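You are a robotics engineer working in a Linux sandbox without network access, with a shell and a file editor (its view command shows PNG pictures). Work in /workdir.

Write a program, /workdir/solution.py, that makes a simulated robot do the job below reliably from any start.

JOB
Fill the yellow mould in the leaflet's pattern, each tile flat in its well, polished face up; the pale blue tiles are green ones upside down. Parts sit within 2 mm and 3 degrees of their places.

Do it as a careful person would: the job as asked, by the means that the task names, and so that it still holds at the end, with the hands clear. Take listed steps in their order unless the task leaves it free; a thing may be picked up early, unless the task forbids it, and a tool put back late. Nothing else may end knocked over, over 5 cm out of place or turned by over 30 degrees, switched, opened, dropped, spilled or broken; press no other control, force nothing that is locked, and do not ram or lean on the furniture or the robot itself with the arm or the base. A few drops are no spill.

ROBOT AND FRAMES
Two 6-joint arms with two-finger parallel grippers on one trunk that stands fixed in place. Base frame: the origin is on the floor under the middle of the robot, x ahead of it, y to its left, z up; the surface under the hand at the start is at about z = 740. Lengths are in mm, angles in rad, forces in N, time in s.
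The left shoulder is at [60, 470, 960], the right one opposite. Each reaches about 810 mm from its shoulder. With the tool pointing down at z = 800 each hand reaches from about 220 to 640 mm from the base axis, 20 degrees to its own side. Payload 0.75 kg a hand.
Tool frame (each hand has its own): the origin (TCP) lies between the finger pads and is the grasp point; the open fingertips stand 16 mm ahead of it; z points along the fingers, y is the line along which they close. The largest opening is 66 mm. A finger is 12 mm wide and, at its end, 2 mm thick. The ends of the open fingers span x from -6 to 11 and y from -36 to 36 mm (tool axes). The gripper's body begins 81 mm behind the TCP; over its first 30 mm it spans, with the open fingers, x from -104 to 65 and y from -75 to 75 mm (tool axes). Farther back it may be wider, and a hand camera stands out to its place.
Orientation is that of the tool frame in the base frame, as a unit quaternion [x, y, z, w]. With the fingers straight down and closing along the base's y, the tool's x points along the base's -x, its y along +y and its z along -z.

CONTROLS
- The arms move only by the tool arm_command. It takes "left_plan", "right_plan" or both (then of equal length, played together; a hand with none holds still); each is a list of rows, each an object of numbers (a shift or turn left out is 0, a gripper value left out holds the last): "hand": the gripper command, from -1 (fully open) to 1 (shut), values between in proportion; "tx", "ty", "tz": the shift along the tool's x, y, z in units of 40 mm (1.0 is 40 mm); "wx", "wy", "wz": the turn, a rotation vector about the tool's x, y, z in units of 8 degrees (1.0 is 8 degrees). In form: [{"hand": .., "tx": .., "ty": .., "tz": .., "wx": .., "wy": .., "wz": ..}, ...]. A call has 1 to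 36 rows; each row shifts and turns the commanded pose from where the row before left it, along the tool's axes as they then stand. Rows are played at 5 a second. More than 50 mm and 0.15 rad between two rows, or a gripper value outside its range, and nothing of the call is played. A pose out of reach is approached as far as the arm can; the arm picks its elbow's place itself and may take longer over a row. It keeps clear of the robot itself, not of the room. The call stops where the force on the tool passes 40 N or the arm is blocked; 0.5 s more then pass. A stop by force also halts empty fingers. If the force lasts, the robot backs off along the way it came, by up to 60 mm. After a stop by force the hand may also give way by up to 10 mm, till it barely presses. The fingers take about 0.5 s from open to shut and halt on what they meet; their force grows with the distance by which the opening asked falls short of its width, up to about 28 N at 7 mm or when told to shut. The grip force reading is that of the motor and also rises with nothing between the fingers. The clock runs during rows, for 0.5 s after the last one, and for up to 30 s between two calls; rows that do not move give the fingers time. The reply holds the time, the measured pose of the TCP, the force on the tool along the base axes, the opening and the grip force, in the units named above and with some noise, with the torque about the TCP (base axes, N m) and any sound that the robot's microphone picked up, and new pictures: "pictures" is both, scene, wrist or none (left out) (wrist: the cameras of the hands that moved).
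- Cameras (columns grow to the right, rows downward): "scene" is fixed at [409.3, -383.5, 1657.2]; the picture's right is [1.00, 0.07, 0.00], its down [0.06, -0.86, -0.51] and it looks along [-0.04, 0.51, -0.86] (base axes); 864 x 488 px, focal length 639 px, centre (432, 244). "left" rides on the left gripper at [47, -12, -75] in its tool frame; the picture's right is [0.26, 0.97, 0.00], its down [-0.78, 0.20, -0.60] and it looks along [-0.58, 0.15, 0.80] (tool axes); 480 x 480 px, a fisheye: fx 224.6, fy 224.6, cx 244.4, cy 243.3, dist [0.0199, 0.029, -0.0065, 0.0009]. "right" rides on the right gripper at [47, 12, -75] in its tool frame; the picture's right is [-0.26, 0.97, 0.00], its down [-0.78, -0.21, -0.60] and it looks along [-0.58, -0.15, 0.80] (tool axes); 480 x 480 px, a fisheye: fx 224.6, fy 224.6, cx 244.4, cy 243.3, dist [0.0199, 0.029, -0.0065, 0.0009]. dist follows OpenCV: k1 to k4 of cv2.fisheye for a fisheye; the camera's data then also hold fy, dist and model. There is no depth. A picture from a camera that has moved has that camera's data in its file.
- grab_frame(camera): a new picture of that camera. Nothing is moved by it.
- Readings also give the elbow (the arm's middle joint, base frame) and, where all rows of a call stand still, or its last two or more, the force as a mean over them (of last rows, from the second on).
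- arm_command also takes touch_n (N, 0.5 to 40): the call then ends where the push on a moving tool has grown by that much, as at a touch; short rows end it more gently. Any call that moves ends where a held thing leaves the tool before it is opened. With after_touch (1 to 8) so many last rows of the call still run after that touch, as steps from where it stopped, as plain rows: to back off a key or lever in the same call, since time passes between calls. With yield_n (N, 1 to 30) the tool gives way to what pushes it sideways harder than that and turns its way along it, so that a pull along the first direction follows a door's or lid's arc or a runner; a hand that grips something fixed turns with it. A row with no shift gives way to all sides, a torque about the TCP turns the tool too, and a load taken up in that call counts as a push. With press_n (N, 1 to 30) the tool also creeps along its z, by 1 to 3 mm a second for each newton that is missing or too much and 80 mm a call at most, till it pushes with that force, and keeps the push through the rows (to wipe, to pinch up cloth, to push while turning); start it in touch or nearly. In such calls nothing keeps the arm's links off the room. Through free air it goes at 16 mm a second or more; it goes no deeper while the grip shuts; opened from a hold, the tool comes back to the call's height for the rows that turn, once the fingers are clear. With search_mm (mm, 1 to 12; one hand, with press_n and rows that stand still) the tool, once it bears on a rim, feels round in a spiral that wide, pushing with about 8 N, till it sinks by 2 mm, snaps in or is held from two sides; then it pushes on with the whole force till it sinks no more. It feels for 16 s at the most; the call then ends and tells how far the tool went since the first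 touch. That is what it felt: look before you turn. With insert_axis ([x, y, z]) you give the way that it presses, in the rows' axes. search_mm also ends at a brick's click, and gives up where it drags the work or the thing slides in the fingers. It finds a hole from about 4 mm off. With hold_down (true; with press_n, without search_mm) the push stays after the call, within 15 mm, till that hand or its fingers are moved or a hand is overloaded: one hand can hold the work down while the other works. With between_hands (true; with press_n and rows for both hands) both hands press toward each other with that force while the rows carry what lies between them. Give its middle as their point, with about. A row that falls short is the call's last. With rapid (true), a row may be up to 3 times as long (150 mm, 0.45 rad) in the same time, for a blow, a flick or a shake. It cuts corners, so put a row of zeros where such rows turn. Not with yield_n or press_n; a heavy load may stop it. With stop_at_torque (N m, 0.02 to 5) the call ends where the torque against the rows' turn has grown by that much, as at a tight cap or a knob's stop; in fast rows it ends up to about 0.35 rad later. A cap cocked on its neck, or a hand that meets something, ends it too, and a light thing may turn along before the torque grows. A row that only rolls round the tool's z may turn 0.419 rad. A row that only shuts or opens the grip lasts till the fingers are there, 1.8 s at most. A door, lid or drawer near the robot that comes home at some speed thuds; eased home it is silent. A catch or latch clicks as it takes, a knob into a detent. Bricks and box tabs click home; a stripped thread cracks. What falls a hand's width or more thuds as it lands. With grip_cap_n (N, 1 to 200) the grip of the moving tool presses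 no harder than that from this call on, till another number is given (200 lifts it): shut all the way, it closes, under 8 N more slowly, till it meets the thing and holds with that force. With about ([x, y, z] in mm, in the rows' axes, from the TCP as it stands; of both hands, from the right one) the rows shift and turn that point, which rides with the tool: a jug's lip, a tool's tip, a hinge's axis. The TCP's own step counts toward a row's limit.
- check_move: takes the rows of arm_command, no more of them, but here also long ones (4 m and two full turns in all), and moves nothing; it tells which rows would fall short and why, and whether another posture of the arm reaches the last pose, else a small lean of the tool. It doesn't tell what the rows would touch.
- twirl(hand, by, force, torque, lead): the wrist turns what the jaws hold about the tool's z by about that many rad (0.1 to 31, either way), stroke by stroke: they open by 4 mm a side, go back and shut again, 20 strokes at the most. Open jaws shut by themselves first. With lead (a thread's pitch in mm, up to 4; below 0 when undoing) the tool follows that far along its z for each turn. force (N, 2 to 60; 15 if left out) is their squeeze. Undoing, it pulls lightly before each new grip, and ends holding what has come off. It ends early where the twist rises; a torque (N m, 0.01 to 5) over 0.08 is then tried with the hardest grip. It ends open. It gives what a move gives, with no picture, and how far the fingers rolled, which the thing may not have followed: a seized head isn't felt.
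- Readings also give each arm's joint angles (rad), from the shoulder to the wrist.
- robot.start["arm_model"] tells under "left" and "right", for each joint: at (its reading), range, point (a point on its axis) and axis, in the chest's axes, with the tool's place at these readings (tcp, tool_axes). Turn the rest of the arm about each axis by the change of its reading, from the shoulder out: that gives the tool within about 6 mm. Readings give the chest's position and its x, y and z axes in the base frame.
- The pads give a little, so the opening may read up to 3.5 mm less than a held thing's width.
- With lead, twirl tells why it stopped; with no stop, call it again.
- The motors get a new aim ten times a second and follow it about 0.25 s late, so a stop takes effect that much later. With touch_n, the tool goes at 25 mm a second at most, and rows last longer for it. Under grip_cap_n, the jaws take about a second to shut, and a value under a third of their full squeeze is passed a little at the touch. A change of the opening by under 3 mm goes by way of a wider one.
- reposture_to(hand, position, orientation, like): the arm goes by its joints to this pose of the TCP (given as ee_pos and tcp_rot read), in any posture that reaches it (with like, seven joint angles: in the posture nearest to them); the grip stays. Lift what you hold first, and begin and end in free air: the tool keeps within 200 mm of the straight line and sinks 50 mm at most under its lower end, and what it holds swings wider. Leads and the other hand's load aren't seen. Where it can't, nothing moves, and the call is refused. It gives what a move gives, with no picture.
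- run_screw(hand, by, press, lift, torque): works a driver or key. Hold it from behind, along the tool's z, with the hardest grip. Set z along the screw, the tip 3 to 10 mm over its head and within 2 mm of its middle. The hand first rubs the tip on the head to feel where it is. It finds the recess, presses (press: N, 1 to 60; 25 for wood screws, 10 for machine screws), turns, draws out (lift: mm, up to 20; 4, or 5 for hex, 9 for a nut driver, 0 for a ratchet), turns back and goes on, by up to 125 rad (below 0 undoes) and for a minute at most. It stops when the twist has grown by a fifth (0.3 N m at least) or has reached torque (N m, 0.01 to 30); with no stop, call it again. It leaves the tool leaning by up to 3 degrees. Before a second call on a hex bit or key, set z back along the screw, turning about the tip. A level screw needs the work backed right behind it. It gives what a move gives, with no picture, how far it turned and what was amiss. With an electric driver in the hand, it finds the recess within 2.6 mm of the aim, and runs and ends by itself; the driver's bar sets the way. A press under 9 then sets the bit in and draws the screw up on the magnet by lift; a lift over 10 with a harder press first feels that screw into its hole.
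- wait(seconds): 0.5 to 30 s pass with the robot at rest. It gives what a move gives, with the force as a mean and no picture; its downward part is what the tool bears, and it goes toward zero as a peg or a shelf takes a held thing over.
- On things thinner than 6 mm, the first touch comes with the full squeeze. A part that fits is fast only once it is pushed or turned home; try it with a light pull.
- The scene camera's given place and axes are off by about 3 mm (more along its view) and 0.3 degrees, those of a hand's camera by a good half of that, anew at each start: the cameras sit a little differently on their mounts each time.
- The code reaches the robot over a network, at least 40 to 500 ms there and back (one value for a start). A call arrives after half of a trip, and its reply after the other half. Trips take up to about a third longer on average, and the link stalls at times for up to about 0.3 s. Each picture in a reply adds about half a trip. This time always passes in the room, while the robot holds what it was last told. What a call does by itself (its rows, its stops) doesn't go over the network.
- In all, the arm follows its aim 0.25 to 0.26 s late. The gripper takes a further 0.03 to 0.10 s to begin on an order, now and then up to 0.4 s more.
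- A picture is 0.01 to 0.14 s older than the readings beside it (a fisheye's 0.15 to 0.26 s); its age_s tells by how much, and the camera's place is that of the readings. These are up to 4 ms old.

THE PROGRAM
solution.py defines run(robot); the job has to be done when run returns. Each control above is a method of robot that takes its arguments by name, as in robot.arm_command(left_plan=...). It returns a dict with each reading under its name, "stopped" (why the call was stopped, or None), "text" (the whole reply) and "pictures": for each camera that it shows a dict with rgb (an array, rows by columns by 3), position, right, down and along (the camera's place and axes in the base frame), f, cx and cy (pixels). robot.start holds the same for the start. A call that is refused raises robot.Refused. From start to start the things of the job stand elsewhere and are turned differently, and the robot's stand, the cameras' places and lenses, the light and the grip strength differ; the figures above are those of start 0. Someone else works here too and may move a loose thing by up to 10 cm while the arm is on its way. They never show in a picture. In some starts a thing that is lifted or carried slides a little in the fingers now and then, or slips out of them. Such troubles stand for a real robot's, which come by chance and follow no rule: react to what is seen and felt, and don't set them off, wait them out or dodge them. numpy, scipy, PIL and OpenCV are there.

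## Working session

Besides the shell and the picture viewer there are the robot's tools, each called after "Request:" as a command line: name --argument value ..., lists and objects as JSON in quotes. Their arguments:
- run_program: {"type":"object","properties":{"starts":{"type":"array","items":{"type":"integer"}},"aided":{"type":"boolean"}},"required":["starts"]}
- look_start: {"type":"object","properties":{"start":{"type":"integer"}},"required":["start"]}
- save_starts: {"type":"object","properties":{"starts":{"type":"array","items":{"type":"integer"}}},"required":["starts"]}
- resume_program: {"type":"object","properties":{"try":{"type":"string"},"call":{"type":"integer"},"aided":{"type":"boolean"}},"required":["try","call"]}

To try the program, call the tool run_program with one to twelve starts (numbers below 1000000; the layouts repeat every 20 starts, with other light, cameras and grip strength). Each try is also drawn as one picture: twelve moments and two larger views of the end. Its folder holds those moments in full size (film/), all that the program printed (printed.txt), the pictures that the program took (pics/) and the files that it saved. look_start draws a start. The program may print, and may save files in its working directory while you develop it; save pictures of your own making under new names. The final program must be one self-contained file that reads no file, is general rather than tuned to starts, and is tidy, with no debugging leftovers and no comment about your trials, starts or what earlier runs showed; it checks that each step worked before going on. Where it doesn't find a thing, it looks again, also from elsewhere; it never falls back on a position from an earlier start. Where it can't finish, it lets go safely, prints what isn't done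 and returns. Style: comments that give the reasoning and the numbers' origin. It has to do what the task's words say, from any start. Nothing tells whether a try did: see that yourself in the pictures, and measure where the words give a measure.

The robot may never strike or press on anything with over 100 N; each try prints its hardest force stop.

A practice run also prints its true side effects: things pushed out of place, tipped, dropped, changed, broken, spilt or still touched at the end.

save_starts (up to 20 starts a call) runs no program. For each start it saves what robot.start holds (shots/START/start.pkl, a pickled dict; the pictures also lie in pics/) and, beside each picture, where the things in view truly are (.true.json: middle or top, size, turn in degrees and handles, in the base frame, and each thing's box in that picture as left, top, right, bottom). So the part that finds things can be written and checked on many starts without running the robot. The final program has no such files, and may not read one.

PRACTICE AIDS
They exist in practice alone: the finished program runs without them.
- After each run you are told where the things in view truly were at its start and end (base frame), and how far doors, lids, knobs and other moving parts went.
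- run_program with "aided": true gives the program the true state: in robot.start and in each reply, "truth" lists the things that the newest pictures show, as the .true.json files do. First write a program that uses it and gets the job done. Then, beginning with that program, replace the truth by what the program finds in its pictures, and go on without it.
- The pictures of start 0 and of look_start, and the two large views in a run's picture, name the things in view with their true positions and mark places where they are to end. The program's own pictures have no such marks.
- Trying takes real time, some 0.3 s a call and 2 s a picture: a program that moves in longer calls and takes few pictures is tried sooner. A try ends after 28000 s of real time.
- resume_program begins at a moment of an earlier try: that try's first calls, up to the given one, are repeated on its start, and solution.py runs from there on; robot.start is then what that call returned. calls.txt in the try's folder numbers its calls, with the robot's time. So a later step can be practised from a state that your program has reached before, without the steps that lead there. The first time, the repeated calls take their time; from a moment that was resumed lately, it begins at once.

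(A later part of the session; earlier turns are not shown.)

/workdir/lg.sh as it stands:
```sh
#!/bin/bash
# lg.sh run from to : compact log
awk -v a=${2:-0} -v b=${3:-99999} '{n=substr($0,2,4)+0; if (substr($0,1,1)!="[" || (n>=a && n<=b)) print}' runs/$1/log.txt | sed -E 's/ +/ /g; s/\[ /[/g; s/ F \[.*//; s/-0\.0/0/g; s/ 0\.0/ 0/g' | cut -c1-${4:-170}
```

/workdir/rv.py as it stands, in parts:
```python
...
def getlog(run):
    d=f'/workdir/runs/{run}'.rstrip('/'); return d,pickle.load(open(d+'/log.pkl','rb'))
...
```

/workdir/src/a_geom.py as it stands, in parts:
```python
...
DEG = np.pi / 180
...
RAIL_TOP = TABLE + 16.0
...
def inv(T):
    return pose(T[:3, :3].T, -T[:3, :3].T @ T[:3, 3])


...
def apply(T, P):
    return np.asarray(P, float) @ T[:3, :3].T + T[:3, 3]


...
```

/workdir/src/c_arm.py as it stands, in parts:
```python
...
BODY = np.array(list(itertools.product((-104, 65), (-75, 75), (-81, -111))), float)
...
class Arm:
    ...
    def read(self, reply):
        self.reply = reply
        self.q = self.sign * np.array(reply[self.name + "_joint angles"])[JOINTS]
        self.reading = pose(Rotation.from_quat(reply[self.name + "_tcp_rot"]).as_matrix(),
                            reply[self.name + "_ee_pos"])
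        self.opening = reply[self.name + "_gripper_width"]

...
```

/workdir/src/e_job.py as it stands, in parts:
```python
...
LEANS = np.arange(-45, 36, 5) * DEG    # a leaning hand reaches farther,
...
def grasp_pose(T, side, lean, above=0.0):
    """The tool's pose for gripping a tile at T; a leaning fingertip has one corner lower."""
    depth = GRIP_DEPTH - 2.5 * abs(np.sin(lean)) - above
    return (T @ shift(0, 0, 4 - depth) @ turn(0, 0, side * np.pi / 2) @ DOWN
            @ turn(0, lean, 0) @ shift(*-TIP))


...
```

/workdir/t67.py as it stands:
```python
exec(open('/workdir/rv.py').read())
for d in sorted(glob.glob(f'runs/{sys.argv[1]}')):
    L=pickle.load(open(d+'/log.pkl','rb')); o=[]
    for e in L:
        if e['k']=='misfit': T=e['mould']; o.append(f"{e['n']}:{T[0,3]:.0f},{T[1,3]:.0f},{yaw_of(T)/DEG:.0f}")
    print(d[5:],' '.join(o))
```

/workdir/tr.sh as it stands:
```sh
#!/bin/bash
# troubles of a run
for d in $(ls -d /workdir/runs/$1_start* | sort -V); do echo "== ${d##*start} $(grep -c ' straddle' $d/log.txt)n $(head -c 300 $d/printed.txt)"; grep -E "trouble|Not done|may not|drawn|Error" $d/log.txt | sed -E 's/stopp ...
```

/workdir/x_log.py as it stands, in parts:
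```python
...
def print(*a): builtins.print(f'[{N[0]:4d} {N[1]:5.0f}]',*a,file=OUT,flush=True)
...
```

Request:
run_program --starts '[66,52,53,54,55,56,57,58,59,60,62,64]'

```text
start 66: the program ran to its end; ended at 1052 s after 603 calls; force stops 0; side effects: none; picture: runs/022_start66/film.png
truly, at the start (base frame, mm): sample mould middle [540.0, 97.0, 744.0], turned -104.0 degrees; red mosaic tile middle [643.0, 339.0, 760.0], turned -97.0 degrees; green mosaic tile middle [405.0, 367.0, 760.0], turned -95.0 degrees; green mosaic tile middle [563.0, -136.0, 760.0], turned -81.0 degrees; cream mosaic tile middle [575.0, 435.0, 760.0], turned -100.0 degrees; green mosaic tile middle [417.0, 455.0, 760.0], turned -102.0 degrees; red mosaic tile middle [642.0, -125.0, 760.0], turned -76.0 degrees; cream mosaic tile middle [496.0, 444.0, 760.0], turned -96.0 degrees; green mosaic tile middle [564.0, 348.0, 760.0], turned -96.0 degrees; green mosaic tile middle [420.0, -251.0, 760.0], turned -80.0 degrees; cream mosaic tile middle [484.0, -149.0, 760.0], turned -78.0 degrees; red mosaic tile middle [484.0, 358.0, 760.0], turned -94.0 degrees; green mosaic tile middle [499.0, -236.0, 760.0], turned -82.0 degrees; cream mosaic tile middle [655.0, 425.0, 760.0], turned -98.0 degrees; green mosaic tile middle [405.0, -164.0, 760.0], turned -78.0 degrees; green mosaic tile middle [577.0, -223.0, 760.0], turned -79.0 degrees
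truly, at the end (base frame, mm): sample mould middle [548.0, 117.0, 744.0], turned -104.0 degrees; red mosaic tile middle [579.0, 136.0, 747.0], turned -104.0 degrees; green mosaic tile middle [504.0, 50.0, 747.0], turned -104.0 degrees; green mosaic tile middle [467.0, 112.0, 747.0], turned 166.0 degrees; cream mosaic tile middle [493.0, 210.0, 747.0], turned -105.0 degrees; green mosaic tile middle [542.0, 198.0, 747.0], turned -104.0 degrees; red mosaic tile middle [517.0, 99.0, 747.0], turned 76.0 degrees; cream mosaic tile middle [529.0, 148.0, 747.0], turned -104.0 degrees; green mosaic tile middle [480.0, 161.0, 747.0], turned -104.0 degrees; green mosaic tile middle [554.0, 37.0, 747.0], turned 166.0 degrees; cream mosaic tile middle [566.0, 86.0, 747.0], turned -14.0 degrees; red mosaic tile middle [455.0, 62.0, 747.0], turned -104.0 degrees; green mosaic tile middle [628.0, 123.0, 747.0], turned -15.0 degrees; cream mosaic tile middle [603.0, 24.0, 747.0], turned -104.0 degrees; green mosaic tile middle [591.0, 185.0, 747.0], turned 166.0 degrees; green mosaic tile middle [615.0, 73.0, 747.0], turned -14.0 degrees

start 52: the program ran to its end; ended at 1027 s after 555 calls; force stops 0; side effects: none; picture: runs/022_start52/film.png
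truly, at the start (base frame, mm): sample mould middle [427.0, 233.0, 744.0], turned 3.0 degrees; red mosaic tile middle [548.0, 419.0, 760.0], turned -98.0 degrees; green mosaic tile middle [310.0, 452.0, 760.0], turned -97.0 degrees; green mosaic tile middle [468.0, -35.0, 760.0], turned -88.0 degrees; cream mosaic tile middle [482.0, 517.0, 760.0], turned -101.0 degrees; green mosaic tile middle [324.0, 540.0, 760.0], turned -104.0 degrees; red mosaic tile middle [548.0, -34.0, 760.0], turned -84.0 degrees; cream mosaic tile middle [403.0, 527.0, 760.0], turned -97.0 degrees; green mosaic tile middle [468.0, 430.0, 760.0], turned -97.0 degrees; green mosaic tile middle [311.0, -130.0, 760.0], turned -87.0 degrees; cream mosaic tile middle [388.0, -37.0, 760.0], turned -86.0 degrees; red mosaic tile middle [389.0, 441.0, 760.0], turned -95.0 degrees; green mosaic tile middle [391.0, -126.0, 760.0], turned -89.0 degrees; cream mosaic tile middle [561.0, 505.0, 760.0], turned -99.0 degrees; green mosaic tile middle [308.0, -43.0, 760.0], turned -85.0 degrees; green mosaic tile middle [471.0, -122.0, 760.0], turned -87.0 degrees
truly, at the end (base frame, mm): sample mould middle [403.0, 255.0, 744.0], turned 1.0 degrees; red mosaic tile middle [428.0, 280.0, 747.0], turned -89.0 degrees; green mosaic tile middle [326.0, 228.0, 747.0], turned -90.0 degrees; green mosaic tile middle [479.0, 281.0, 747.0], turned -179.0 degrees; cream mosaic tile middle [377.0, 280.0, 747.0], turned -89.0 degrees; green mosaic tile middle [377.0, 331.0, 747.0], turned -90.0 degrees; red mosaic tile middle [326.0, 178.0, 747.0], turned 91.0 degrees; cream mosaic tile middle [325.0, 331.0, 747.0], turned -89.0 degrees; green mosaic tile middle [326.0, 280.0, 747.0], turned -89.0 degrees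; green mosaic tile middle [429.0, 178.0, 747.0], turned -90.0 degrees; cream mosaic tile middle [480.0, 179.0, 747.0], turned 1.0 degrees; red mosaic tile middle [479.0, 332.0, 747.0], turned -89.0 degrees; green mosaic tile middle [428.0, 332.0, 747.0], turned 91.0 degrees; cream mosaic tile middle [429.0, 229.0, 747.0], turned -89.0 degrees; green mosaic tile middle [480.0, 230.0, 747.0], turned -89.0 degrees; green mosaic tile middle [378.0, 178.0, 747.0], turned 91.0 degrees

start 53: the program ran to its end; ended at 1037 s after 644 calls; force stops 0; side effects: none; picture: runs/022_start53/film.png
truly, at the start (base frame, mm): sample mould middle [486.0, 207.0, 744.0], turned 25.0 degrees; red mosaic tile middle [636.0, 441.0, 760.0], turned -95.0 degrees; green mosaic tile middle [397.0, 463.0, 760.0], turned -94.0 degrees; green mosaic tile middle [501.0, -18.0, 760.0], turned -87.0 degrees; cream mosaic tile middle [566.0, 535.0, 760.0], turned -98.0 degrees; green mosaic tile middle [407.0, 552.0, 760.0], turned -101.0 degrees; red mosaic tile middle [581.0, -15.0, 760.0], turned -82.0 degrees; cream mosaic tile middle [486.0, 542.0, 760.0], turned -95.0 degrees; green mosaic tile middle [556.0, 448.0, 760.0], turned -94.0 degrees; green mosaic tile middle [348.0, -117.0, 760.0], turned -86.0 degrees; cream mosaic tile middle [422.0, -23.0, 760.0], turned -84.0 degrees; red mosaic tile middle [477.0, 456.0, 760.0], turned -93.0 degrees; green mosaic tile middle [427.0, -111.0, 760.0], turned -88.0 degrees; cream mosaic tile middle [645.0, 527.0, 760.0], turned -97.0 degrees; green mosaic tile middle [342.0, -30.0, 760.0], turned -84.0 degrees; green mosaic tile middle [507.0, -105.0, 760.0], turned -85.0 degrees
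truly, at the end (base frame, mm): sample mould middle [436.0, 209.0, 744.0], turned 20.0 degrees; red mosaic tile middle [452.0, 243.0, 747.0], turned -160.0 degrees; green mosaic tile middle [500.0, 260.0, 747.0], turned -160.0 degrees; green mosaic tile middle [439.0, 129.0, 747.0], turned 110.0 degrees; cream mosaic tile middle [339.0, 255.0, 747.0], turned -160.0 degrees; green mosaic tile middle [356.0, 208.0, 747.0], turned -160.0 degrees; red mosaic tile middle [421.0, 177.0, 747.0], turned -160.0 degrees; cream mosaic tile middle [404.0, 225.0, 747.0], turned -160.0 degrees; green mosaic tile middle [517.0, 212.0, 747.0], turned -160.0 degrees; green mosaic tile middle [487.0, 147.0, 747.0], turned -160.0 degrees; cream mosaic tile middle [469.0, 195.0, 747.0], turned -70.0 degrees; red mosaic tile middle [483.0, 308.0, 747.0], turned -70.0 degrees; green mosaic tile middle [387.0, 273.0, 747.0], turned 110.0 degrees; cream mosaic tile middle [535.0, 164.0, 747.0], turned -160.0 degrees; green mosaic tile middle [435.0, 291.0, 747.0], turned -160.0 degrees; green mosaic tile middle [373.0, 159.0, 747.0], turned 20.0 degrees

start 54: the program ran to its end; ended at 847 s after 515 calls; force stops 0; side effects: none; picture: runs/022_start54/film.png
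truly, at the start (base frame, mm): sample mould middle [400.0, 224.0, 744.0], turned 178.0 degrees; red mosaic tile middle [478.0, 425.0, 760.0], turned -88.0 degrees; green mosaic tile middle [238.0, 419.0, 760.0], turned -87.0 degrees; green mosaic tile middle [445.0, -32.0, 760.0], turned -100.0 degrees; cream mosaic tile middle [397.0, 511.0, 760.0], turned -91.0 degrees; green mosaic tile middle [237.0, 508.0, 760.0], turned -94.0 degrees; red mosaic tile middle [524.0, -47.0, 760.0], turned -95.0 degrees; cream mosaic tile middle [317.0, 508.0, 760.0], turned -88.0 degrees; green mosaic tile middle [398.0, 423.0, 760.0], turned -88.0 degrees; green mosaic tile middle [273.0, -95.0, 760.0], turned -98.0 degrees; cream mosaic tile middle [366.0, -19.0, 760.0], turned -97.0 degrees; red mosaic tile middle [318.0, 422.0, 760.0], turned -86.0 degrees; green mosaic tile middle [352.0, -106.0, 760.0], turned -101.0 degrees; cream mosaic tile middle [477.0, 512.0, 760.0], turned -90.0 degrees; green mosaic tile middle [287.0, -9.0, 760.0], turned -97.0 degrees; green mosaic tile middle [431.0, -119.0, 760.0], turned -98.0 degrees
truly, at the end (base frame, mm): sample mould middle [376.0, 238.0, 744.0], turned 176.0 degrees; red mosaic tile middle [404.0, 262.0, 747.0], turned -94.0 degrees; green mosaic tile middle [455.0, 258.0, 747.0], turned -94.0 degrees; green mosaic tile middle [407.0, 313.0, 747.0], turned -94.0 degrees; cream mosaic tile middle [353.0, 265.0, 747.0], turned -94.0 degrees; green mosaic tile middle [356.0, 316.0, 747.0], turned -94.0 degrees; red mosaic tile middle [349.0, 215.0, 747.0], turned -4.0 degrees; cream mosaic tile middle [305.0, 320.0, 747.0], turned -94.0 degrees; green mosaic tile middle [301.0, 269.0, 747.0], turned -94.0 degrees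; green mosaic tile middle [346.0, 164.0, 747.0], turned 176.0 degrees; cream mosaic tile middle [400.0, 211.0, 747.0], turned -4.0 degrees; red mosaic tile middle [458.0, 309.0, 747.0], turned -94.0 degrees; green mosaic tile middle [298.0, 218.0, 747.0], turned 86.0 degrees; cream mosaic tile middle [447.0, 157.0, 747.0], turned -94.0 degrees; green mosaic tile middle [451.0, 208.0, 747.0], turned -94.0 degrees; green mosaic tile middle [397.0, 160.0, 747.0], turned -94.0 degrees

start 55: the program ran to its end; ended at 899 s after 478 calls; force stops 0; side effects: none; picture: runs/022_start55/film.png
truly, at the start (base frame, mm): sample mould middle [407.0, 19.0, 744.0], turned -86.0 degrees; red mosaic tile middle [513.0, 352.0, 760.0], turned -64.0 degrees; green mosaic tile middle [297.0, 248.0, 760.0], turned -63.0 degrees; green mosaic tile middle [429.0, -175.0, 760.0], turned -82.0 degrees; cream mosaic tile middle [404.0, 397.0, 760.0], turned -67.0 degrees; green mosaic tile middle [259.0, 329.0, 760.0], turned -70.0 degrees; red mosaic tile middle [508.0, -165.0, 760.0], turned -77.0 degrees; cream mosaic tile middle [332.0, 362.0, 760.0], turned -64.0 degrees; green mosaic tile middle [441.0, 317.0, 760.0], turned -63.0 degrees; green mosaic tile middle [284.0, -288.0, 760.0], turned -80.0 degrees; cream mosaic tile middle [349.0, -187.0, 760.0], turned -79.0 degrees; red mosaic tile middle [369.0, 283.0, 760.0], turned -62.0 degrees; green mosaic tile middle [363.0, -274.0, 760.0], turned -83.0 degrees; cream mosaic tile middle [476.0, 431.0, 760.0], turned -66.0 degrees; green mosaic tile middle [271.0, -202.0, 760.0], turned -79.0 degrees; green mosaic tile middle [442.0, -262.0, 760.0], turned -80.0 degrees
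truly, at the end (base frame, mm): sample mould middle [392.0, 34.0, 744.0], turned -86.0 degrees; red mosaic tile middle [464.0, 116.0, 747.0], turned -176.0 degrees; green mosaic tile middle [467.0, 65.0, 747.0], turned -87.0 degrees; green mosaic tile middle [470.0, 14.0, 747.0], turned 94.0 degrees; cream mosaic tile middle [365.0, 59.0, 747.0], turned -176.0 degrees; green mosaic tile middle [372.0, -44.0, 747.0], turned -86.0 degrees; red mosaic tile middle [321.0, -46.0, 747.0], turned 3.0 degrees; cream mosaic tile middle [419.0, 11.0, 747.0], turned -86.0 degrees; green mosaic tile middle [362.0, 109.0, 747.0], turned -86.0 degrees; green mosaic tile middle [313.0, 55.0, 747.0], turned 94.0 degrees; cream mosaic tile middle [473.0, -37.0, 747.0], turned -87.0 degrees; red mosaic tile middle [416.0, 62.0, 747.0], turned -86.0 degrees; green mosaic tile middle [317.0, 5.0, 747.0], turned 4.0 degrees; cream mosaic tile middle [310.0, 106.0, 747.0], turned -176.0 degrees; green mosaic tile middle [413.0, 113.0, 747.0], turned 94.0 degrees; green mosaic tile middle [422.0, -40.0, 747.0], turned -86.0 degrees

start 56: the program ran to its end; ended at 1036 s after 574 calls; force stops 0; side effects: none; picture: runs/022_start56/film.png
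truly, at the start (base frame, mm): sample mould middle [422.0, 198.0, 744.0], turned -98.0 degrees; red mosaic tile middle [542.0, 393.0, 760.0], turned -88.0 degrees; green mosaic tile middle [302.0, 386.0, 760.0], turned -87.0 degrees; green mosaic tile middle [507.0, -71.0, 760.0], turned -104.0 degrees; cream mosaic tile middle [461.0, 479.0, 760.0], turned -91.0 degrees; green mosaic tile middle [301.0, 475.0, 760.0], turned -94.0 degrees; red mosaic tile middle [584.0, -92.0, 760.0], turned -99.0 degrees; cream mosaic tile middle [381.0, 475.0, 760.0], turned -88.0 degrees; green mosaic tile middle [462.0, 391.0, 760.0], turned -87.0 degrees; green mosaic tile middle [331.0, -122.0, 760.0], turned -102.0 degrees; cream mosaic tile middle [429.0, -53.0, 760.0], turned -101.0 degrees; red mosaic tile middle [382.0, 389.0, 760.0], turned -85.0 degrees; green mosaic tile middle [409.0, -139.0, 760.0], turned -105.0 degrees; cream mosaic tile middle [541.0, 480.0, 760.0], turned -89.0 degrees; green mosaic tile middle [351.0, -37.0, 760.0], turned -101.0 degrees; green mosaic tile middle [487.0, -157.0, 760.0], turned -102.0 degrees
truly, at the end (base frame, mm): sample mould middle [410.0, 207.0, 744.0], turned -98.0 degrees; red mosaic tile middle [496.0, 273.0, 747.0], turned -98.0 degrees; green mosaic tile middle [425.0, 128.0, 747.0], turned -98.0 degrees; green mosaic tile middle [374.0, 135.0, 747.0], turned -98.0 degrees; cream mosaic tile middle [432.0, 179.0, 747.0], turned -98.0 degrees; green mosaic tile middle [482.0, 172.0, 747.0], turned -98.0 degrees; red mosaic tile middle [324.0, 142.0, 747.0], turned 82.0 degrees; cream mosaic tile middle [475.0, 121.0, 747.0], turned -98.0 degrees; green mosaic tile middle [489.0, 222.0, 747.0], turned -98.0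 degrees; green mosaic tile middle [446.0, 280.0, 747.0], turned -98.0 degrees; cream mosaic tile middle [345.0, 294.0, 747.0], turned -8.0 degrees; red mosaic tile middle [439.0, 229.0, 747.0], turned -98.0 degrees; green mosaic tile middle [331.0, 193.0, 747.0], turned 172.0 degrees; cream mosaic tile middle [388.0, 236.0, 747.0], turned -98.0 degrees; green mosaic tile middle [395.0, 287.0, 747.0], turned -98.0 degrees; green mosaic tile middle [338.0, 243.0, 747.0], turned -8.0 degrees

start 57: the program ran to its end; ended at 1015 s after 563 calls; force stops 0; side effects: none; picture: runs/022_start57/film.png
truly, at the start (base frame, mm): sample mould middle [403.0, 102.0, 744.0], turned -87.0 degrees; red mosaic tile middle [543.0, 285.0, 760.0], turned -93.0 degrees; green mosaic tile middle [303.0, 299.0, 760.0], turned -92.0 degrees; green mosaic tile middle [472.0, -220.0, 760.0], turned -104.0 degrees; cream mosaic tile middle [469.0, 377.0, 760.0], turned -96.0 degrees; green mosaic tile middle [309.0, 388.0, 760.0], turned -99.0 degrees; red mosaic tile middle [549.0, -241.0, 760.0], turned -99.0 degrees; cream mosaic tile middle [389.0, 381.0, 760.0], turned -93.0 degrees; green mosaic tile middle [463.0, 290.0, 760.0], turned -92.0 degrees; green mosaic tile middle [296.0, -271.0, 760.0], turned -102.0 degrees; cream mosaic tile middle [394.0, -202.0, 760.0], turned -101.0 degrees; red mosaic tile middle [383.0, 295.0, 760.0], turned -90.0 degrees; green mosaic tile middle [374.0, -288.0, 760.0], turned -105.0 degrees; cream mosaic tile middle [549.0, 372.0, 760.0], turned -95.0 degrees; green mosaic tile middle [316.0, -185.0, 760.0], turned -101.0 degrees; green mosaic tile middle [452.0, -306.0, 760.0], turned -102.0 degrees
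truly, at the end (base frame, mm): sample mould middle [388.0, 114.0, 744.0], turned -88.0 degrees; red mosaic tile middle [462.0, 193.0, 747.0], turned -88.0 degrees; green mosaic tile middle [411.0, 191.0, 747.0], turned -88.0 degrees; green mosaic tile middle [466.0, 92.0, 747.0], turned -178.0 degrees; cream mosaic tile middle [308.0, 188.0, 747.0], turned -178.0 degrees; green mosaic tile middle [417.0, 39.0, 747.0], turned -178.0 degrees; red mosaic tile middle [314.0, 35.0, 747.0], turned 2.0 degrees; cream mosaic tile middle [415.0, 90.0, 747.0], turned -178.0 degrees; green mosaic tile middle [310.0, 137.0, 747.0], turned -178.0 degrees; green mosaic tile middle [360.0, 190.0, 747.0], turned -178.0 degrees; cream mosaic tile middle [468.0, 40.0, 747.0], turned 92.0 degrees; red mosaic tile middle [413.0, 141.0, 747.0], turned -178.0 degrees; green mosaic tile middle [313.0, 86.0, 747.0], turned 2.0 degrees; cream mosaic tile middle [362.0, 139.0, 747.0], turned -178.0 degrees; green mosaic tile middle [464.0, 143.0, 747.0], turned -88.0 degrees; green mosaic tile middle [366.0, 37.0, 747.0], turned -88.0 degrees

start 58: the program ran to its end; ended at 1046 s after 590 calls; force stops 0; side effects: none; picture: runs/022_start58/film.png
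truly, at the start (base frame, mm): sample mould middle [346.0, 148.0, 744.0], turned -104.0 degrees; red mosaic tile middle [477.0, 395.0, 760.0], turned -95.0 degrees; green mosaic tile middle [238.0, 416.0, 760.0], turned -94.0 degrees; green mosaic tile middle [392.0, -87.0, 760.0], turned -87.0 degrees; cream mosaic tile middle [406.0, 489.0, 760.0], turned -98.0 degrees; green mosaic tile middle [247.0, 504.0, 760.0], turned -100.0 degrees; red mosaic tile middle [472.0, -83.0, 760.0], turned -82.0 degrees; cream mosaic tile middle [327.0, 495.0, 760.0], turned -94.0 degrees; green mosaic tile middle [398.0, 402.0, 760.0], turned -94.0 degrees; green mosaic tile middle [239.0, -188.0, 760.0], turned -85.0 degrees; cream mosaic tile middle [313.0, -92.0, 760.0], turned -84.0 degrees; red mosaic tile middle [318.0, 409.0, 760.0], turned -92.0 degrees; green mosaic tile middle [319.0, -180.0, 760.0], turned -88.0 degrees; cream mosaic tile middle [486.0, 482.0, 760.0], turned -96.0 degrees; green mosaic tile middle [233.0, -100.0, 760.0], turned -83.0 degrees; green mosaic tile middle [399.0, -174.0, 760.0], turned -85.0 degrees
truly, at the end (base frame, mm): sample mould middle [345.0, 156.0, 744.0], turned -103.0 degrees; red mosaic tile middle [438.0, 213.0, 747.0], turned -104.0 degrees; green mosaic tile middle [353.0, 76.0, 747.0], turned -103.0 degrees; green mosaic tile middle [388.0, 225.0, 747.0], turned -103.0 degrees; cream mosaic tile middle [327.0, 187.0, 747.0], turned -104.0 degrees; green mosaic tile middle [277.0, 199.0, 747.0], turned -104.0 degrees; red mosaic tile middle [376.0, 175.0, 747.0], turned 77.0 degrees; cream mosaic tile middle [365.0, 126.0, 747.0], turned -103.0 degrees; green mosaic tile middle [414.0, 114.0, 747.0], turned -104.0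 degrees; green mosaic tile middle [426.0, 163.0, 747.0], turned 166.0 degrees; cream mosaic tile middle [402.0, 65.0, 747.0], turned -13.0 degrees; red mosaic tile middle [315.0, 138.0, 747.0], turned -103.0 degrees; green mosaic tile middle [265.0, 150.0, 747.0], turned -14.0 degrees; cream mosaic tile middle [289.0, 249.0, 747.0], turned -103.0 degrees; green mosaic tile middle [339.0, 237.0, 747.0], turned 167.0 degrees; green mosaic tile middle [303.0, 88.0, 747.0], turned -13.0 degrees

start 59: the program ran to its end; ended at 906 s after 494 calls; force stops 0; side effects: none; picture: runs/022_start59/film.png
truly, at the start (base frame, mm): sample mould middle [431.0, 146.0, 744.0], turned -84.0 degrees; red mosaic tile middle [547.0, 377.0, 760.0], turned -84.0 degrees; green mosaic tile middle [308.0, 353.0, 760.0], turned -83.0 degrees; green mosaic tile middle [442.0, -47.0, 760.0], turned -89.0 degrees; cream mosaic tile middle [459.0, 456.0, 760.0], turned -87.0 degrees; green mosaic tile middle [300.0, 442.0, 760.0], turned -90.0 degrees; red mosaic tile middle [522.0, -46.0, 760.0], turned -84.0 degrees; cream mosaic tile middle [380.0, 448.0, 760.0], turned -84.0 degrees; green mosaic tile middle [467.0, 369.0, 760.0], turned -83.0 degrees; green mosaic tile middle [285.0, -142.0, 760.0], turned -87.0 degrees; cream mosaic tile middle [362.0, -49.0, 760.0], turned -86.0 degrees; red mosaic tile middle [387.0, 361.0, 760.0], turned -81.0 degrees; green mosaic tile middle [365.0, -138.0, 760.0], turned -90.0 degrees; cream mosaic tile middle [539.0, 464.0, 760.0], turned -86.0 degrees; green mosaic tile middle [282.0, -54.0, 760.0], turned -86.0 degrees; green mosaic tile middle [445.0, -135.0, 760.0], turned -87.0 degrees
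truly, at the end (base frame, mm): sample mould middle [415.0, 156.0, 744.0], turned -85.0 degrees; red mosaic tile middle [393.0, 129.0, 747.0], turned -175.0 degrees; green mosaic tile middle [494.0, 138.0, 747.0], turned -175.0 degrees; green mosaic tile middle [397.0, 78.0, 747.0], turned 95.0 degrees; cream mosaic tile middle [332.0, 225.0, 747.0], turned -175.0 degrees; green mosaic tile middle [448.0, 83.0, 747.0], turned -175.0 degrees; red mosaic tile middle [346.0, 73.0, 747.0], turned 5.0 degrees; cream mosaic tile middle [443.0, 133.0, 747.0], turned -175.0 degrees; green mosaic tile middle [433.0, 235.0, 747.0], turned -85.0 degrees; green mosaic tile middle [489.0, 189.0, 747.0], turned -85.0 degrees; cream mosaic tile middle [498.0, 87.0, 747.0], turned -85.0 degrees; red mosaic tile middle [484.0, 240.0, 747.0], turned -85.0 degrees; green mosaic tile middle [337.0, 174.0, 747.0], turned -174.0 degrees; cream mosaic tile middle [388.0, 179.0, 747.0], turned -175.0 degrees; green mosaic tile middle [341.0, 124.0, 747.0], turned -175.0 degrees; green mosaic tile middle [382.0, 230.0, 747.0], turned -175.0 degrees

start 60: the program ran to its end; ended at 432 s after 216 calls; force stops 0; side effects: ms tile11 is still touched; picture: runs/022_start60/film.png
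truly, at the start (base frame, mm): sample mould middle [412.0, 215.0, 744.0], turned 7.0 degrees; red mosaic tile middle [588.0, 492.0, 760.0], turned -76.0 degrees; green mosaic tile middle [355.0, 435.0, 760.0], turned -75.0 degrees; green mosaic tile middle [493.0, -27.0, 760.0], turned -99.0 degrees; cream mosaic tile middle [491.0, 558.0, 760.0], turned -79.0 degrees; green mosaic tile middle [335.0, 522.0, 760.0], turned -82.0 degrees; red mosaic tile middle [572.0, -41.0, 760.0], turned -94.0 degrees; cream mosaic tile middle [413.0, 539.0, 760.0], turned -76.0 degrees; green mosaic tile middle [510.0, 473.0, 760.0], turned -75.0 degrees; green mosaic tile middle [322.0, -93.0, 760.0], turned -97.0 degrees; cream mosaic tile middle [414.0, -16.0, 760.0], turned -96.0 degrees; red mosaic tile middle [432.0, 454.0, 760.0], turned -74.0 degrees; green mosaic tile middle [401.0, -103.0, 760.0], turned -100.0 degrees; cream mosaic tile middle [569.0, 576.0, 760.0], turned -78.0 degrees; green mosaic tile middle [334.0, -6.0, 760.0], turned -96.0 degrees; green mosaic tile middle [481.0, -114.0, 760.0], turned -97.0 degrees
truly, at the end (base frame, mm): sample mould middle [404.0, 220.0, 744.0], turned 7.0 degrees; red mosaic tile middle [470.0, 306.0, 747.0], turned -83.0 degrees; green mosaic tile middle [483.0, 205.0, 747.0], turned -83.0 degrees; green mosaic tile middle [493.0, -27.0, 760.0], turned -99.0 degrees; cream mosaic tile middle [433.0, 198.0, 747.0], turned -83.0 degrees; green mosaic tile middle [335.0, 522.0, 760.0], turned -82.0 degrees; red mosaic tile middle [291.0, -440.0, 886.0], turned 90.0 degrees; cream mosaic tile middle [413.0, 539.0, 760.0], turned -76.0 degrees; green mosaic tile middle [439.0, 148.0, 747.0], turned -172.0 degrees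; green mosaic tile middle [477.0, 256.0, 747.0], turned -83.0 degrees; cream mosaic tile middle [414.0, -16.0, 760.0], turned -96.0 degrees; red mosaic tile middle [432.0, 454.0, 760.0], turned -74.0 degrees; green mosaic tile middle [401.0, -103.0, 760.0], turned -100.0 degrees; cream mosaic tile middle [489.0, 155.0, 747.0], turned -83.0 degrees; green mosaic tile middle [335.0, -6.0, 760.0], turned -96.0 degrees; green mosaic tile middle [481.0, -114.0, 760.0], turned -97.0 degrees

start 62: the program ran to its end; ended at 865 s after 493 calls; force stops 0; side effects: none; picture: runs/022_start62/film.png
truly, at the start (base frame, mm): sample mould middle [361.0, 55.0, 744.0], turned -7.0 degrees; red mosaic tile middle [541.0, 315.0, 760.0], turned -87.0 degrees; green mosaic tile middle [302.0, 302.0, 760.0], turned -85.0 degrees; green mosaic tile middle [447.0, -154.0, 760.0], turned -78.0 degrees; cream mosaic tile middle [457.0, 399.0, 760.0], turned -90.0 degrees; green mosaic tile middle [298.0, 390.0, 760.0], turned -92.0 degrees; red mosaic tile middle [525.0, -138.0, 760.0], turned -73.0 degrees; cream mosaic tile middle [377.0, 393.0, 760.0], turned -86.0 degrees; green mosaic tile middle [461.0, 311.0, 760.0], turned -86.0 degrees; green mosaic tile middle [310.0, -276.0, 760.0], turned -76.0 degrees; cream mosaic tile middle [368.0, -171.0, 760.0], turned -75.0 degrees; red mosaic tile middle [381.0, 307.0, 760.0], turned -84.0 degrees; green mosaic tile middle [388.0, -257.0, 760.0], turned -79.0 degrees; green mosaic tile middle [291.0, -191.0, 760.0], turned -75.0 degrees; green mosaic tile middle [466.0, -239.0, 760.0], turned -76.0 degrees; red mosaic tile middle [544.0, -221.0, 760.0], turned -80.0 degrees
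truly, at the end (base frame, mm): sample mould middle [349.0, 72.0, 744.0], turned -6.0 degrees; red mosaic tile middle [434.0, 140.0, 747.0], turned -96.0 degrees; green mosaic tile middle [423.0, 39.0, 747.0], turned -6.0 degrees; green mosaic tile middle [332.0, 151.0, 747.0], turned 174.0 degrees; cream mosaic tile middle [372.0, 44.0, 747.0], turned 174.0 degrees; green mosaic tile middle [271.0, 55.0, 747.0], turned -96.0 degrees; red mosaic tile middle [322.0, 50.0, 747.0], turned -6.0 degrees; cream mosaic tile middle [327.0, 100.0, 747.0], turned 174.0 degrees; green mosaic tile middle [383.0, 146.0, 747.0], turned -96.0 degrees; green mosaic tile middle [276.0, 106.0, 747.0], turned 174.0 degrees; cream mosaic tile middle [418.0, -11.0, 747.0], turned -6.0 degrees; red mosaic tile middle [378.0, 95.0, 747.0], turned -96.0 degrees; green mosaic tile middle [367.0, -6.0, 747.0], turned -6.0 degrees; cream mosaic tile middle [282.0, 156.0, 747.0], turned 174.0 degrees; green mosaic tile middle [428.0, 89.0, 747.0], turned 174.0 degrees; green mosaic tile middle [316.0, -1.0, 747.0], turned -6.0 degrees

start 64: the program ran to its end; ended at 898 s after 500 calls; force stops 0; side effects: none; picture: runs/022_start64/film.png
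truly, at the start (base frame, mm): sample mould middle [428.0, 104.0, 744.0], turned 86.0 degrees; red mosaic tile middle [540.0, 331.0, 760.0], turned -99.0 degrees; green mosaic tile middle [303.0, 369.0, 760.0], turned -98.0 degrees; green mosaic tile middle [412.0, -112.0, 760.0], turned -87.0 degrees; cream mosaic tile middle [476.0, 430.0, 760.0], turned -102.0 degrees; green mosaic tile middle [318.0, 456.0, 760.0], turned -104.0 degrees; red mosaic tile middle [492.0, -109.0, 760.0], turned -82.0 degrees; cream mosaic tile middle [397.0, 442.0, 760.0], turned -98.0 degrees; green mosaic tile middle [461.0, 343.0, 760.0], turned -98.0 degrees; green mosaic tile middle [258.0, -212.0, 760.0], turned -85.0 degrees; cream mosaic tile middle [332.0, -117.0, 760.0], turned -84.0 degrees; red mosaic tile middle [382.0, 356.0, 760.0], turned -96.0 degrees; green mosaic tile middle [338.0, -205.0, 760.0], turned -88.0 degrees; cream mosaic tile middle [555.0, 417.0, 760.0], turned -100.0 degrees; green mosaic tile middle [252.0, -125.0, 760.0], turned -84.0 degrees; green mosaic tile middle [418.0, -200.0, 760.0], turned -85.0 degrees
truly, at the end (base frame, mm): sample mould middle [421.0, 113.0, 744.0], turned 87.0 degrees; red mosaic tile middle [394.0, 89.0, 747.0], turned 177.0 degrees; green mosaic tile middle [392.0, 38.0, 747.0], turned 177.0 degrees; green mosaic tile middle [451.0, 188.0, 747.0], turned 177.0 degrees; cream mosaic tile middle [397.0, 140.0, 747.0], turned -93.0 degrees; green mosaic tile middle [499.0, 135.0, 747.0], turned -93.0 degrees; red mosaic tile middle [448.0, 137.0, 747.0], turned 87.0 degrees; cream mosaic tile middle [445.0, 87.0, 747.0], turned 177.0 degrees; green mosaic tile middle [496.0, 84.0, 747.0], turned 177.0 degrees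; green mosaic tile middle [346.0, 143.0, 747.0], turned 87.0 degrees; cream mosaic tile middle [494.0, 33.0, 747.0], turned -93.0 degrees; red mosaic tile middle [502.0, 185.0, 747.0], turned -94.0 degrees; green mosaic tile middle [343.0, 92.0, 747.0], turned -3.0 degrees; cream mosaic tile middle [349.0, 194.0, 747.0], turned -93.0 degrees; green mosaic tile middle [400.0, 191.0, 747.0], turned 177.0 degrees; green mosaic tile middle [443.0, 36.0, 747.0], turned -4.0 degrees
```

```bash
cd /workdir; cat runs/022_start60/printed.txt; ./tr.sh 022; grep -H pushed runs/022*/log.txt;  python3 sm.py 022_start60/ 150 220 | cut -c1-1500; tail -30 runs/022_start60/log.txt | cut -c1-220
```

```text
== 52 4n 
== 53 6n 
[ 539 890] the tile has slid up between the fingers
== 54 0n 
== 55 0n 
== 56 2n 
[ 85 159] (left hand): the held thing left the tool
[ 306 564] the tile has slid up between the fingers
[ 470 858] the tile has slid up between the fingers
== 57 4n 
[ 526 945] (left hand): the held thing left the tool
== 58 2n 
[ 33 54] drawn [43.0 -3.4 0.0] [0.0 0.0 0.2]
[ 160 304] the well is out of reach
[ 471 853] the tile has slid up between the fingers
== 59 0n 
== 60 0n 
[ 181 365] there is no free place for the tile
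[ 185 376] there is no free place for the tile
[ 189 382] there is no free place for the tile
[ 193 389] there is no free place for the tile
[ 197 396] there is no free place for the tile
[ 201 402] there is no free place for the tile
[ 205 409] there is no free place for the tile
[ 209 415] there is no free place for the tile
[ 213 422] there is no free place for the tile
[ 213 422] Not done: there is no free place for the tile. Still to fill: 2/2, 2/1, 3/4, 3/3, 3/2, 3/1, 4/4, 4/
== 62 2n 
[ 424 741] the grip missed the tile
== 64 2n 
[ 22 50] the tile in the fingers isn't seen
[ 436 780] the grip missed the tile
== 66 2n 
[ 53 99] drawn [-51.0 70.4 0.0] [ 0.0 0.0 -0.4]
[ 394 721] (left hand): the held thing left the tool
runs/022_start58/log.txt:[ 586  1037]   pushed True [-26.9  -5.9   0.0] [ 0.0  0.0 -0.2] astray 31 -> 7
runs/022_start66/log.txt:[ 599  1043]   pushed True [ 70.3 -60.5   0.0] [0.0 0.0 0.3] astray 100 -> 17
 H150:0.59[-0.1,0.1,0.1,-0.1,-0.2,0.1] <0.3,0.0,-3.9|0.2> M[0,0],11.1
154 300s (2, 1) cream cream left 0: g4.7 H162:0.72[-0.1,-0.1,-0.1,0.2,0.0,0.1] . <-3.0,-1.1,4.4|0.1> <0.0,0.3,-2.8|0.5> M[0,0],1.11
173 339s (2, 2) red red RELAY right 35: g7.6 #181 set_down #181 trouble: there is no free place for the tile #181 recover H185:0.85[0.2,0.1,0.6,0.3,0.3,0.1] #185 set_down #185 trouble: there is no free place for the tile #185 recover #189 set_down #189 trouble: there is no free place for the tile #189 recover H193:0.73[-0.1,-0.0,0.2,-0.1,0.1,-0.0] #193 set_down #193 trouble: there is no free place for the tile #193 recover H197:0.57[0.0,0.0,-0.1,0.1,-0.0,-0.0] #197 set_down #197 trouble: there is no free place for the tile #197 recover #201 set_down #201 trouble: there is no free place for the tile #201 recover #205 set_down #205 trouble: there is no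 free place for the tile #205 recover #209 set_down #209 trouble: there is no free place for the tile #209 recover #213 set_down #213 trouble: there is no free place for the tile #213 Not done: there is no free place for the tile. Still to fill: 2/2, 2/1 #213 withdraw #215 set_down
[ 193   389]   recover
[ 195   394]       step [-0.0  0.2 30.0] miss [-0.6  0.5  2.4] [ 0.3 -0.0 -0.1] F [-10.1 -18.0  -6.6]
[ 197   396]     match red held 0 0.57 [ 0.0  0.0 -0.1] [ 0.1 -0.0 -0.0]
[ 197   396]     match mould  60 0.97 [ 0.3 -0.4 -0.2] [-0.1 -0.1  0.0]
[ 197   396]   set_down
[ 197   396] trouble: there is no free place for the tile
[ 197   396]   recover
[ 199   401]       step [ 0.1  0.1 30.0] miss [-0.5 -0.2  0.9] [ 0.4  0.0 -0.1] F [ -9.2 -19.1  -6.7]
[ 201   402]     match mould  60 0.94 [-0.4  0.4 -0.3] [0.2 0.2 0.1]
[ 201   402]   set_down
[ 201   402] trouble: there is no free place for the tile
[ 201   402]   recover
[ 203   407]       step [-0.2  0.2 30.0] miss [-0.4 -0.8  1.8] [ 0.3 -0.1 -0.2] F [ -9.9 -18.0  -6.7]
[ 205   409]     match mould  60 0.92 [ 0.5 -0.2  0.5] [-0.1 -0.2  0.0]
[ 205   409]   set_down
[ 205   409] trouble: there is no free place for the tile
[ 205   409]   recover
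[ 207   414]       step [ 0.0 -0.1 30.0] miss [0.5 1.5 1.6] [ 0.4 -0.0 -0.2] F [ -9.1 -17.8  -5.3]
[ 209   415]     match mould  60 0.93 [-0.7  0.0 -0.1] [0.1 0.2 0.0]
[ 209   415]   set_down
[ 209   415] trouble: there is no free place for the tile
[ 209   415]   recover
[ 211   420]       step [-0.1  0.1 30.0] miss [-0.2  0.3  1.9] [ 0.3 -0.1 -0.2] F [ -5.5 -12.6  -3.7]
[ 213   422]     match mould  60 0.93 [0.1 0.1 0.2] [-0.0  0.0 -0.1]
[ 213   422]   set_down
[ 213   422] trouble: there is no free place for the tile
[ 213   422] Not done: there is no free place for the tile. Still to fill: 2/2, 2/1, 3/4, 3/3, 3/2, 3/1, 4/4, 4/3, 4/2, 4/1 (row/column from the far left)
[ 213   422]   withdraw
[ 215   427]       step [-0.0  0.1 30.0] miss [ 0.9 -0.6  0.6] [ 0.2 -0.2  0.0] F [ -9.3 -18.4  -5.9]
[ 215   427]   set_down
```

```bash
cd /workdir && ./lg.sh 022_start60 173 182 170; cat > t76.py <<'EOF'
exec(open('/workdir/rv.py').read())
d,L=getlog('022_start60/')
for e in L:
    if e['k']=='look' and e['n'] in (185,197,213):
        g=e['grasp']; H=inv(g); print(e['n'],'tool z in tile',H[:3,2],'lean',np.degrees(np.arccos(-H[2,2])),'body min over tile middle',apply(H,BODY)[:,2].min(), 'need', RAIL_TOP+23-760, RAIL_TOP+23-744)
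for l in LEANS: print(round(l/DEG), round(apply(grasp_pose(np.eye(4),0,l),BODY)[:,2].min(),1),end='; ')
EOF
OMP_NUM_THREADS=1 python3 t76.py; echo; python3 sm.py 022_start53/ | cut -c1-330 | tail -17; python3 t67.py '022_start53' 2>&1 | tail -5 | cut -c1-600
```

```text
[173 339] match mould 10 0.98 [-0.2 0.3 0] [0.1 0 -0.1]
[173 339] misfit [0 0] 1.11
[173 339] (2, 2) red red True right 35
[173 339] pick
[176 358] match red 30 0.97 [1.7 6.5 1.0] [-0.2 0.1 -0.3]
[176 358] grip
[177 360] step [2.9 9.2 -26.5] miss [-0.1 2.7 1.8] [0.3 0.2 0]
[178 361] step [0.1 -2.7 -1.8] miss [0.8 0.6 -0.5] [0 0.1 0.1]
[179 361] match red 0 0.90 [0.4 0.1 0] [0.0 0 0.5]
[180 364] gripped 47.1 depth 7.6
[181 365] step [0.0 0 25.0] miss [-2.1 -1.4 -4.6] [-0.3 0.6 0]
[181 365] set_down
[181 365] trouble: there is no free place for the tile
[181 365] recover
185 tool z in tile [ 0.57 -0.   -0.82] lean 34.72605273458997 body min over tile middle 18.288496641759686 need 19.0 35.0
197 tool z in tile [ 0.56  0.   -0.83] lean 34.2883208987013 body min over tile middle 18.493731756743244 need 19.0 35.0
213 tool z in tile [ 0.56  0.   -0.83] lean 34.30313923936355 body min over tile middle 18.495879901678304 need 19.0 35.0
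-45 26.7; -40 36.2; -35 45.5; -30 54.4; -25 62.9; -20 71.0; -15 78.5; -10 85.3; -5 91.6; 0 97.1; 5 87.6; 10 77.4; 15 66.7; 20 55.4; 25 43.7; 30 31.6; 35 19.3; 
124 197s (3, 3) red red left 0: g4.8 . <-2.9,-1.9,4.8|0.2> H140:0.80[-0.8,-0.5,0.8,0.2,-1.1,-0.5] <0.6,0.1,-2.4|-0.8> M[0,0],1.11
144 230s (2, 0) green green RELAY left 35: !146 green 30 0.76 [1.2 -10.7 -4.0] g6.2 #154 set_down H156:0.86[1.6,-0.2,3.0,0.3,0.5,-0.3]
160 266s (2, 0) green blue right 0: g3.9 #170 hand_over H173:0.71[-0.5,-0.5,-0.7,0.4,-0.8,0.0] !176 shaded 40 0.63 [-1.4 -2.9 -7.8] !180 shaded 0 0.46 [0.0 0.0 0.0] !180 shaded 10 0.90 [5.3 -10.7 0.2] g5.0 !193 mould 30 0.92 [7.1 2.0 -0.3] . <-1.0,-2.8,4.1|0.1> <0.3,-0.2,-4.3|0.5> M[0,0],11.1
206 349s (2, 1) cream cream left -10: !208 cream 30 1.00 [11.1 -4.0 -1.0] g5.6 . <-2.6,-0.9,2.5|-0.1> <-0.3,-0.2,-3.6|0.2> M[0,0],1..1
228 381s (2, 2) red red left 0: g2.4 H243:0.77[0.4,-0.9,2.5,-0.3,0.7,-0.0] . <-1.8,-0.1,4.2|0.2> <-2.9,-2.4,3.0|0.1> H252:0.70[-0.3,0.2,0.2,0.1,-0.5,0.1] <-0.2,0.3,-2.7|0.2> M[0,0],11.1
256 420s (2, 3) green blue right 0: g5.0 #263 hand_over H266:0.60[-0.5,-0.1,0.0,0.2,-0.2,-0.2] !269 shaded 40 0.73 [-0.8 -4.1 -8.5] !272 shaded 0 0.42 [0.0 0.0 0.0] !272 shaded 10 0.73 [4.9 -10.0 0.1] g4.3 . !286 mould 0 0.69 [-0.2 -0.0 0.0] <-1.9,-2.2,5.0|0.2> <-0.2,0.1,-1.8|-0.8> M[0,0],11.1
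295 492s (1, 0) green blue right 20: g5.0 #309 hand_over H312:0.75[-0.0,-1.8,0.1,1.4,0.3,-0.0] !315 shaded 40 0.85 [5.7 -11.4 -4.1] g4.9 . <-2.6,-2.8,4.9|0.4> H338:0.75[-0.0,0.0,-0.1,-0.1,-0.3,0.4] <-0.2,-0.2,-4.5|0.8> M[0,0],11.1
342 574s (1, 1) red red RELAY right -25: g3.9 #352 set_down
359 609s (1, 1) red red RELAY right -40: g6.0 #375 set_down H377:0.70[-1.8,1.4,2.1,0.9,-1.4,0.4]
384 647s (1, 1) red red left 5: !387 red 30 0.77 [8.6 -9.1 0.6] g3.5 H398:1.00[-0.4,0.8,0.6,-0.1,0.7,-0.2] . H401:0.72[-0.5,0.0,0.6,0.5,-0.0,0.3] <-0.4,-0.3,4.2|0.1> H403:0.72[0.4,0.0,-0.4,-0.5,0.2,-0.3] <-2.7,-1.2,2.9|-0.2> H406:0.79[-0.3,0.3,0.5,0.0,0.4,-0.3] <-0.1,0.5,-3.2|0.0> M[0,0],11.1
410 692s (1, 2) cream cream left 0: g4.0 . <-3.1,-3.7,4.3|-0.0> <-0.0,-0.1,-2.5|-0.1> M[0,0],11.1
431 724s (1, 3) green green RELAY right -5: g4.9 #439 set_down
447 756s (1, 3) green green left 0: g4.1 . H460:0.90[-0.3,0.0,0.5,0.7,0.1,0.4] <-1.1,-1.6,3.4|0.4> <-0.3,0.1,-2.7|-0.2> M[0,0],11.1
467 788s (0, 0) red red left 0: !469 red 30 0.83 [14.5 -4.7 -0.6] !471 red 15 0.67 [0.6 -0.5 -1.4] !476 red 0 0.64 [0.4 -0.8 0.6] g3.9 H482:0.94[-0.6,1.1,1.5,0.6,0.3,-0.1] . H485:0.95[-0.5,0.1,0.7,0.8,0.3,0.3] <-0.3,-2.1,5.0|0.0> H491:0.77[-1.2,0.6,1.2,1.2,-0.1,0.8] <-0.2,0.9,-2.0|1.2> M[1,0],01.1 #495 straddle #508 straddle !51
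522 863s (0, 1) green green left -10: !524 green 30 0.97 [10.0 -3.2 -0.9] g5.9 H535:0.89[-0.3,0.8,1.2,1.5,0.8,-0.1] . H539:0.94[-0.7,0.3,0.6,0.6,-0.3,0.5] <-0.5,-3.0,5.4|0.8> #539 trouble: the tile has slid up between the fingers #539 recover H543:0.73[0.3,0.6,-0.9,-0.5,-0.6,-0.3] . . <-1.8,-1.5,4.1|0.2> <-1.8,-0.7,-2.2|0.5> <-1
596 961s (0, 2) green green left 0: g5.1 . <-3.3,-3.4,4.2|0.0> H613:0.83[-0.1,0.2,-0.0,0.7,-0.8,-0.2] <-0.1,0.2,-2.9|0.2> M[0,0],11.1
617 992s (0, 3) cream cream left 0: g5.3 . <-2.8,-1.8,2.2|0.2> !634 mould 0 0.69 [-0.7 -0.0 -0.1] <-0.0,0.5,-3.4|-0.3> M[0,0],11.1 #638 check_all #640 withdraw
022_start53 49:474,215,23 79:478,210,24 101:476,214,24 124:474,214,24 144:466,213,25 206:473,217,24 228:471,217,24 256:470,217,24 295:469,218,24 342:469,219,24 410:467,219,24 431:466,218,24 467:466,218,24 495:460,217,22 522:451,215,21 570:444,212,20 596:439,213,20 617:443,213,19 638:441,212,20
```

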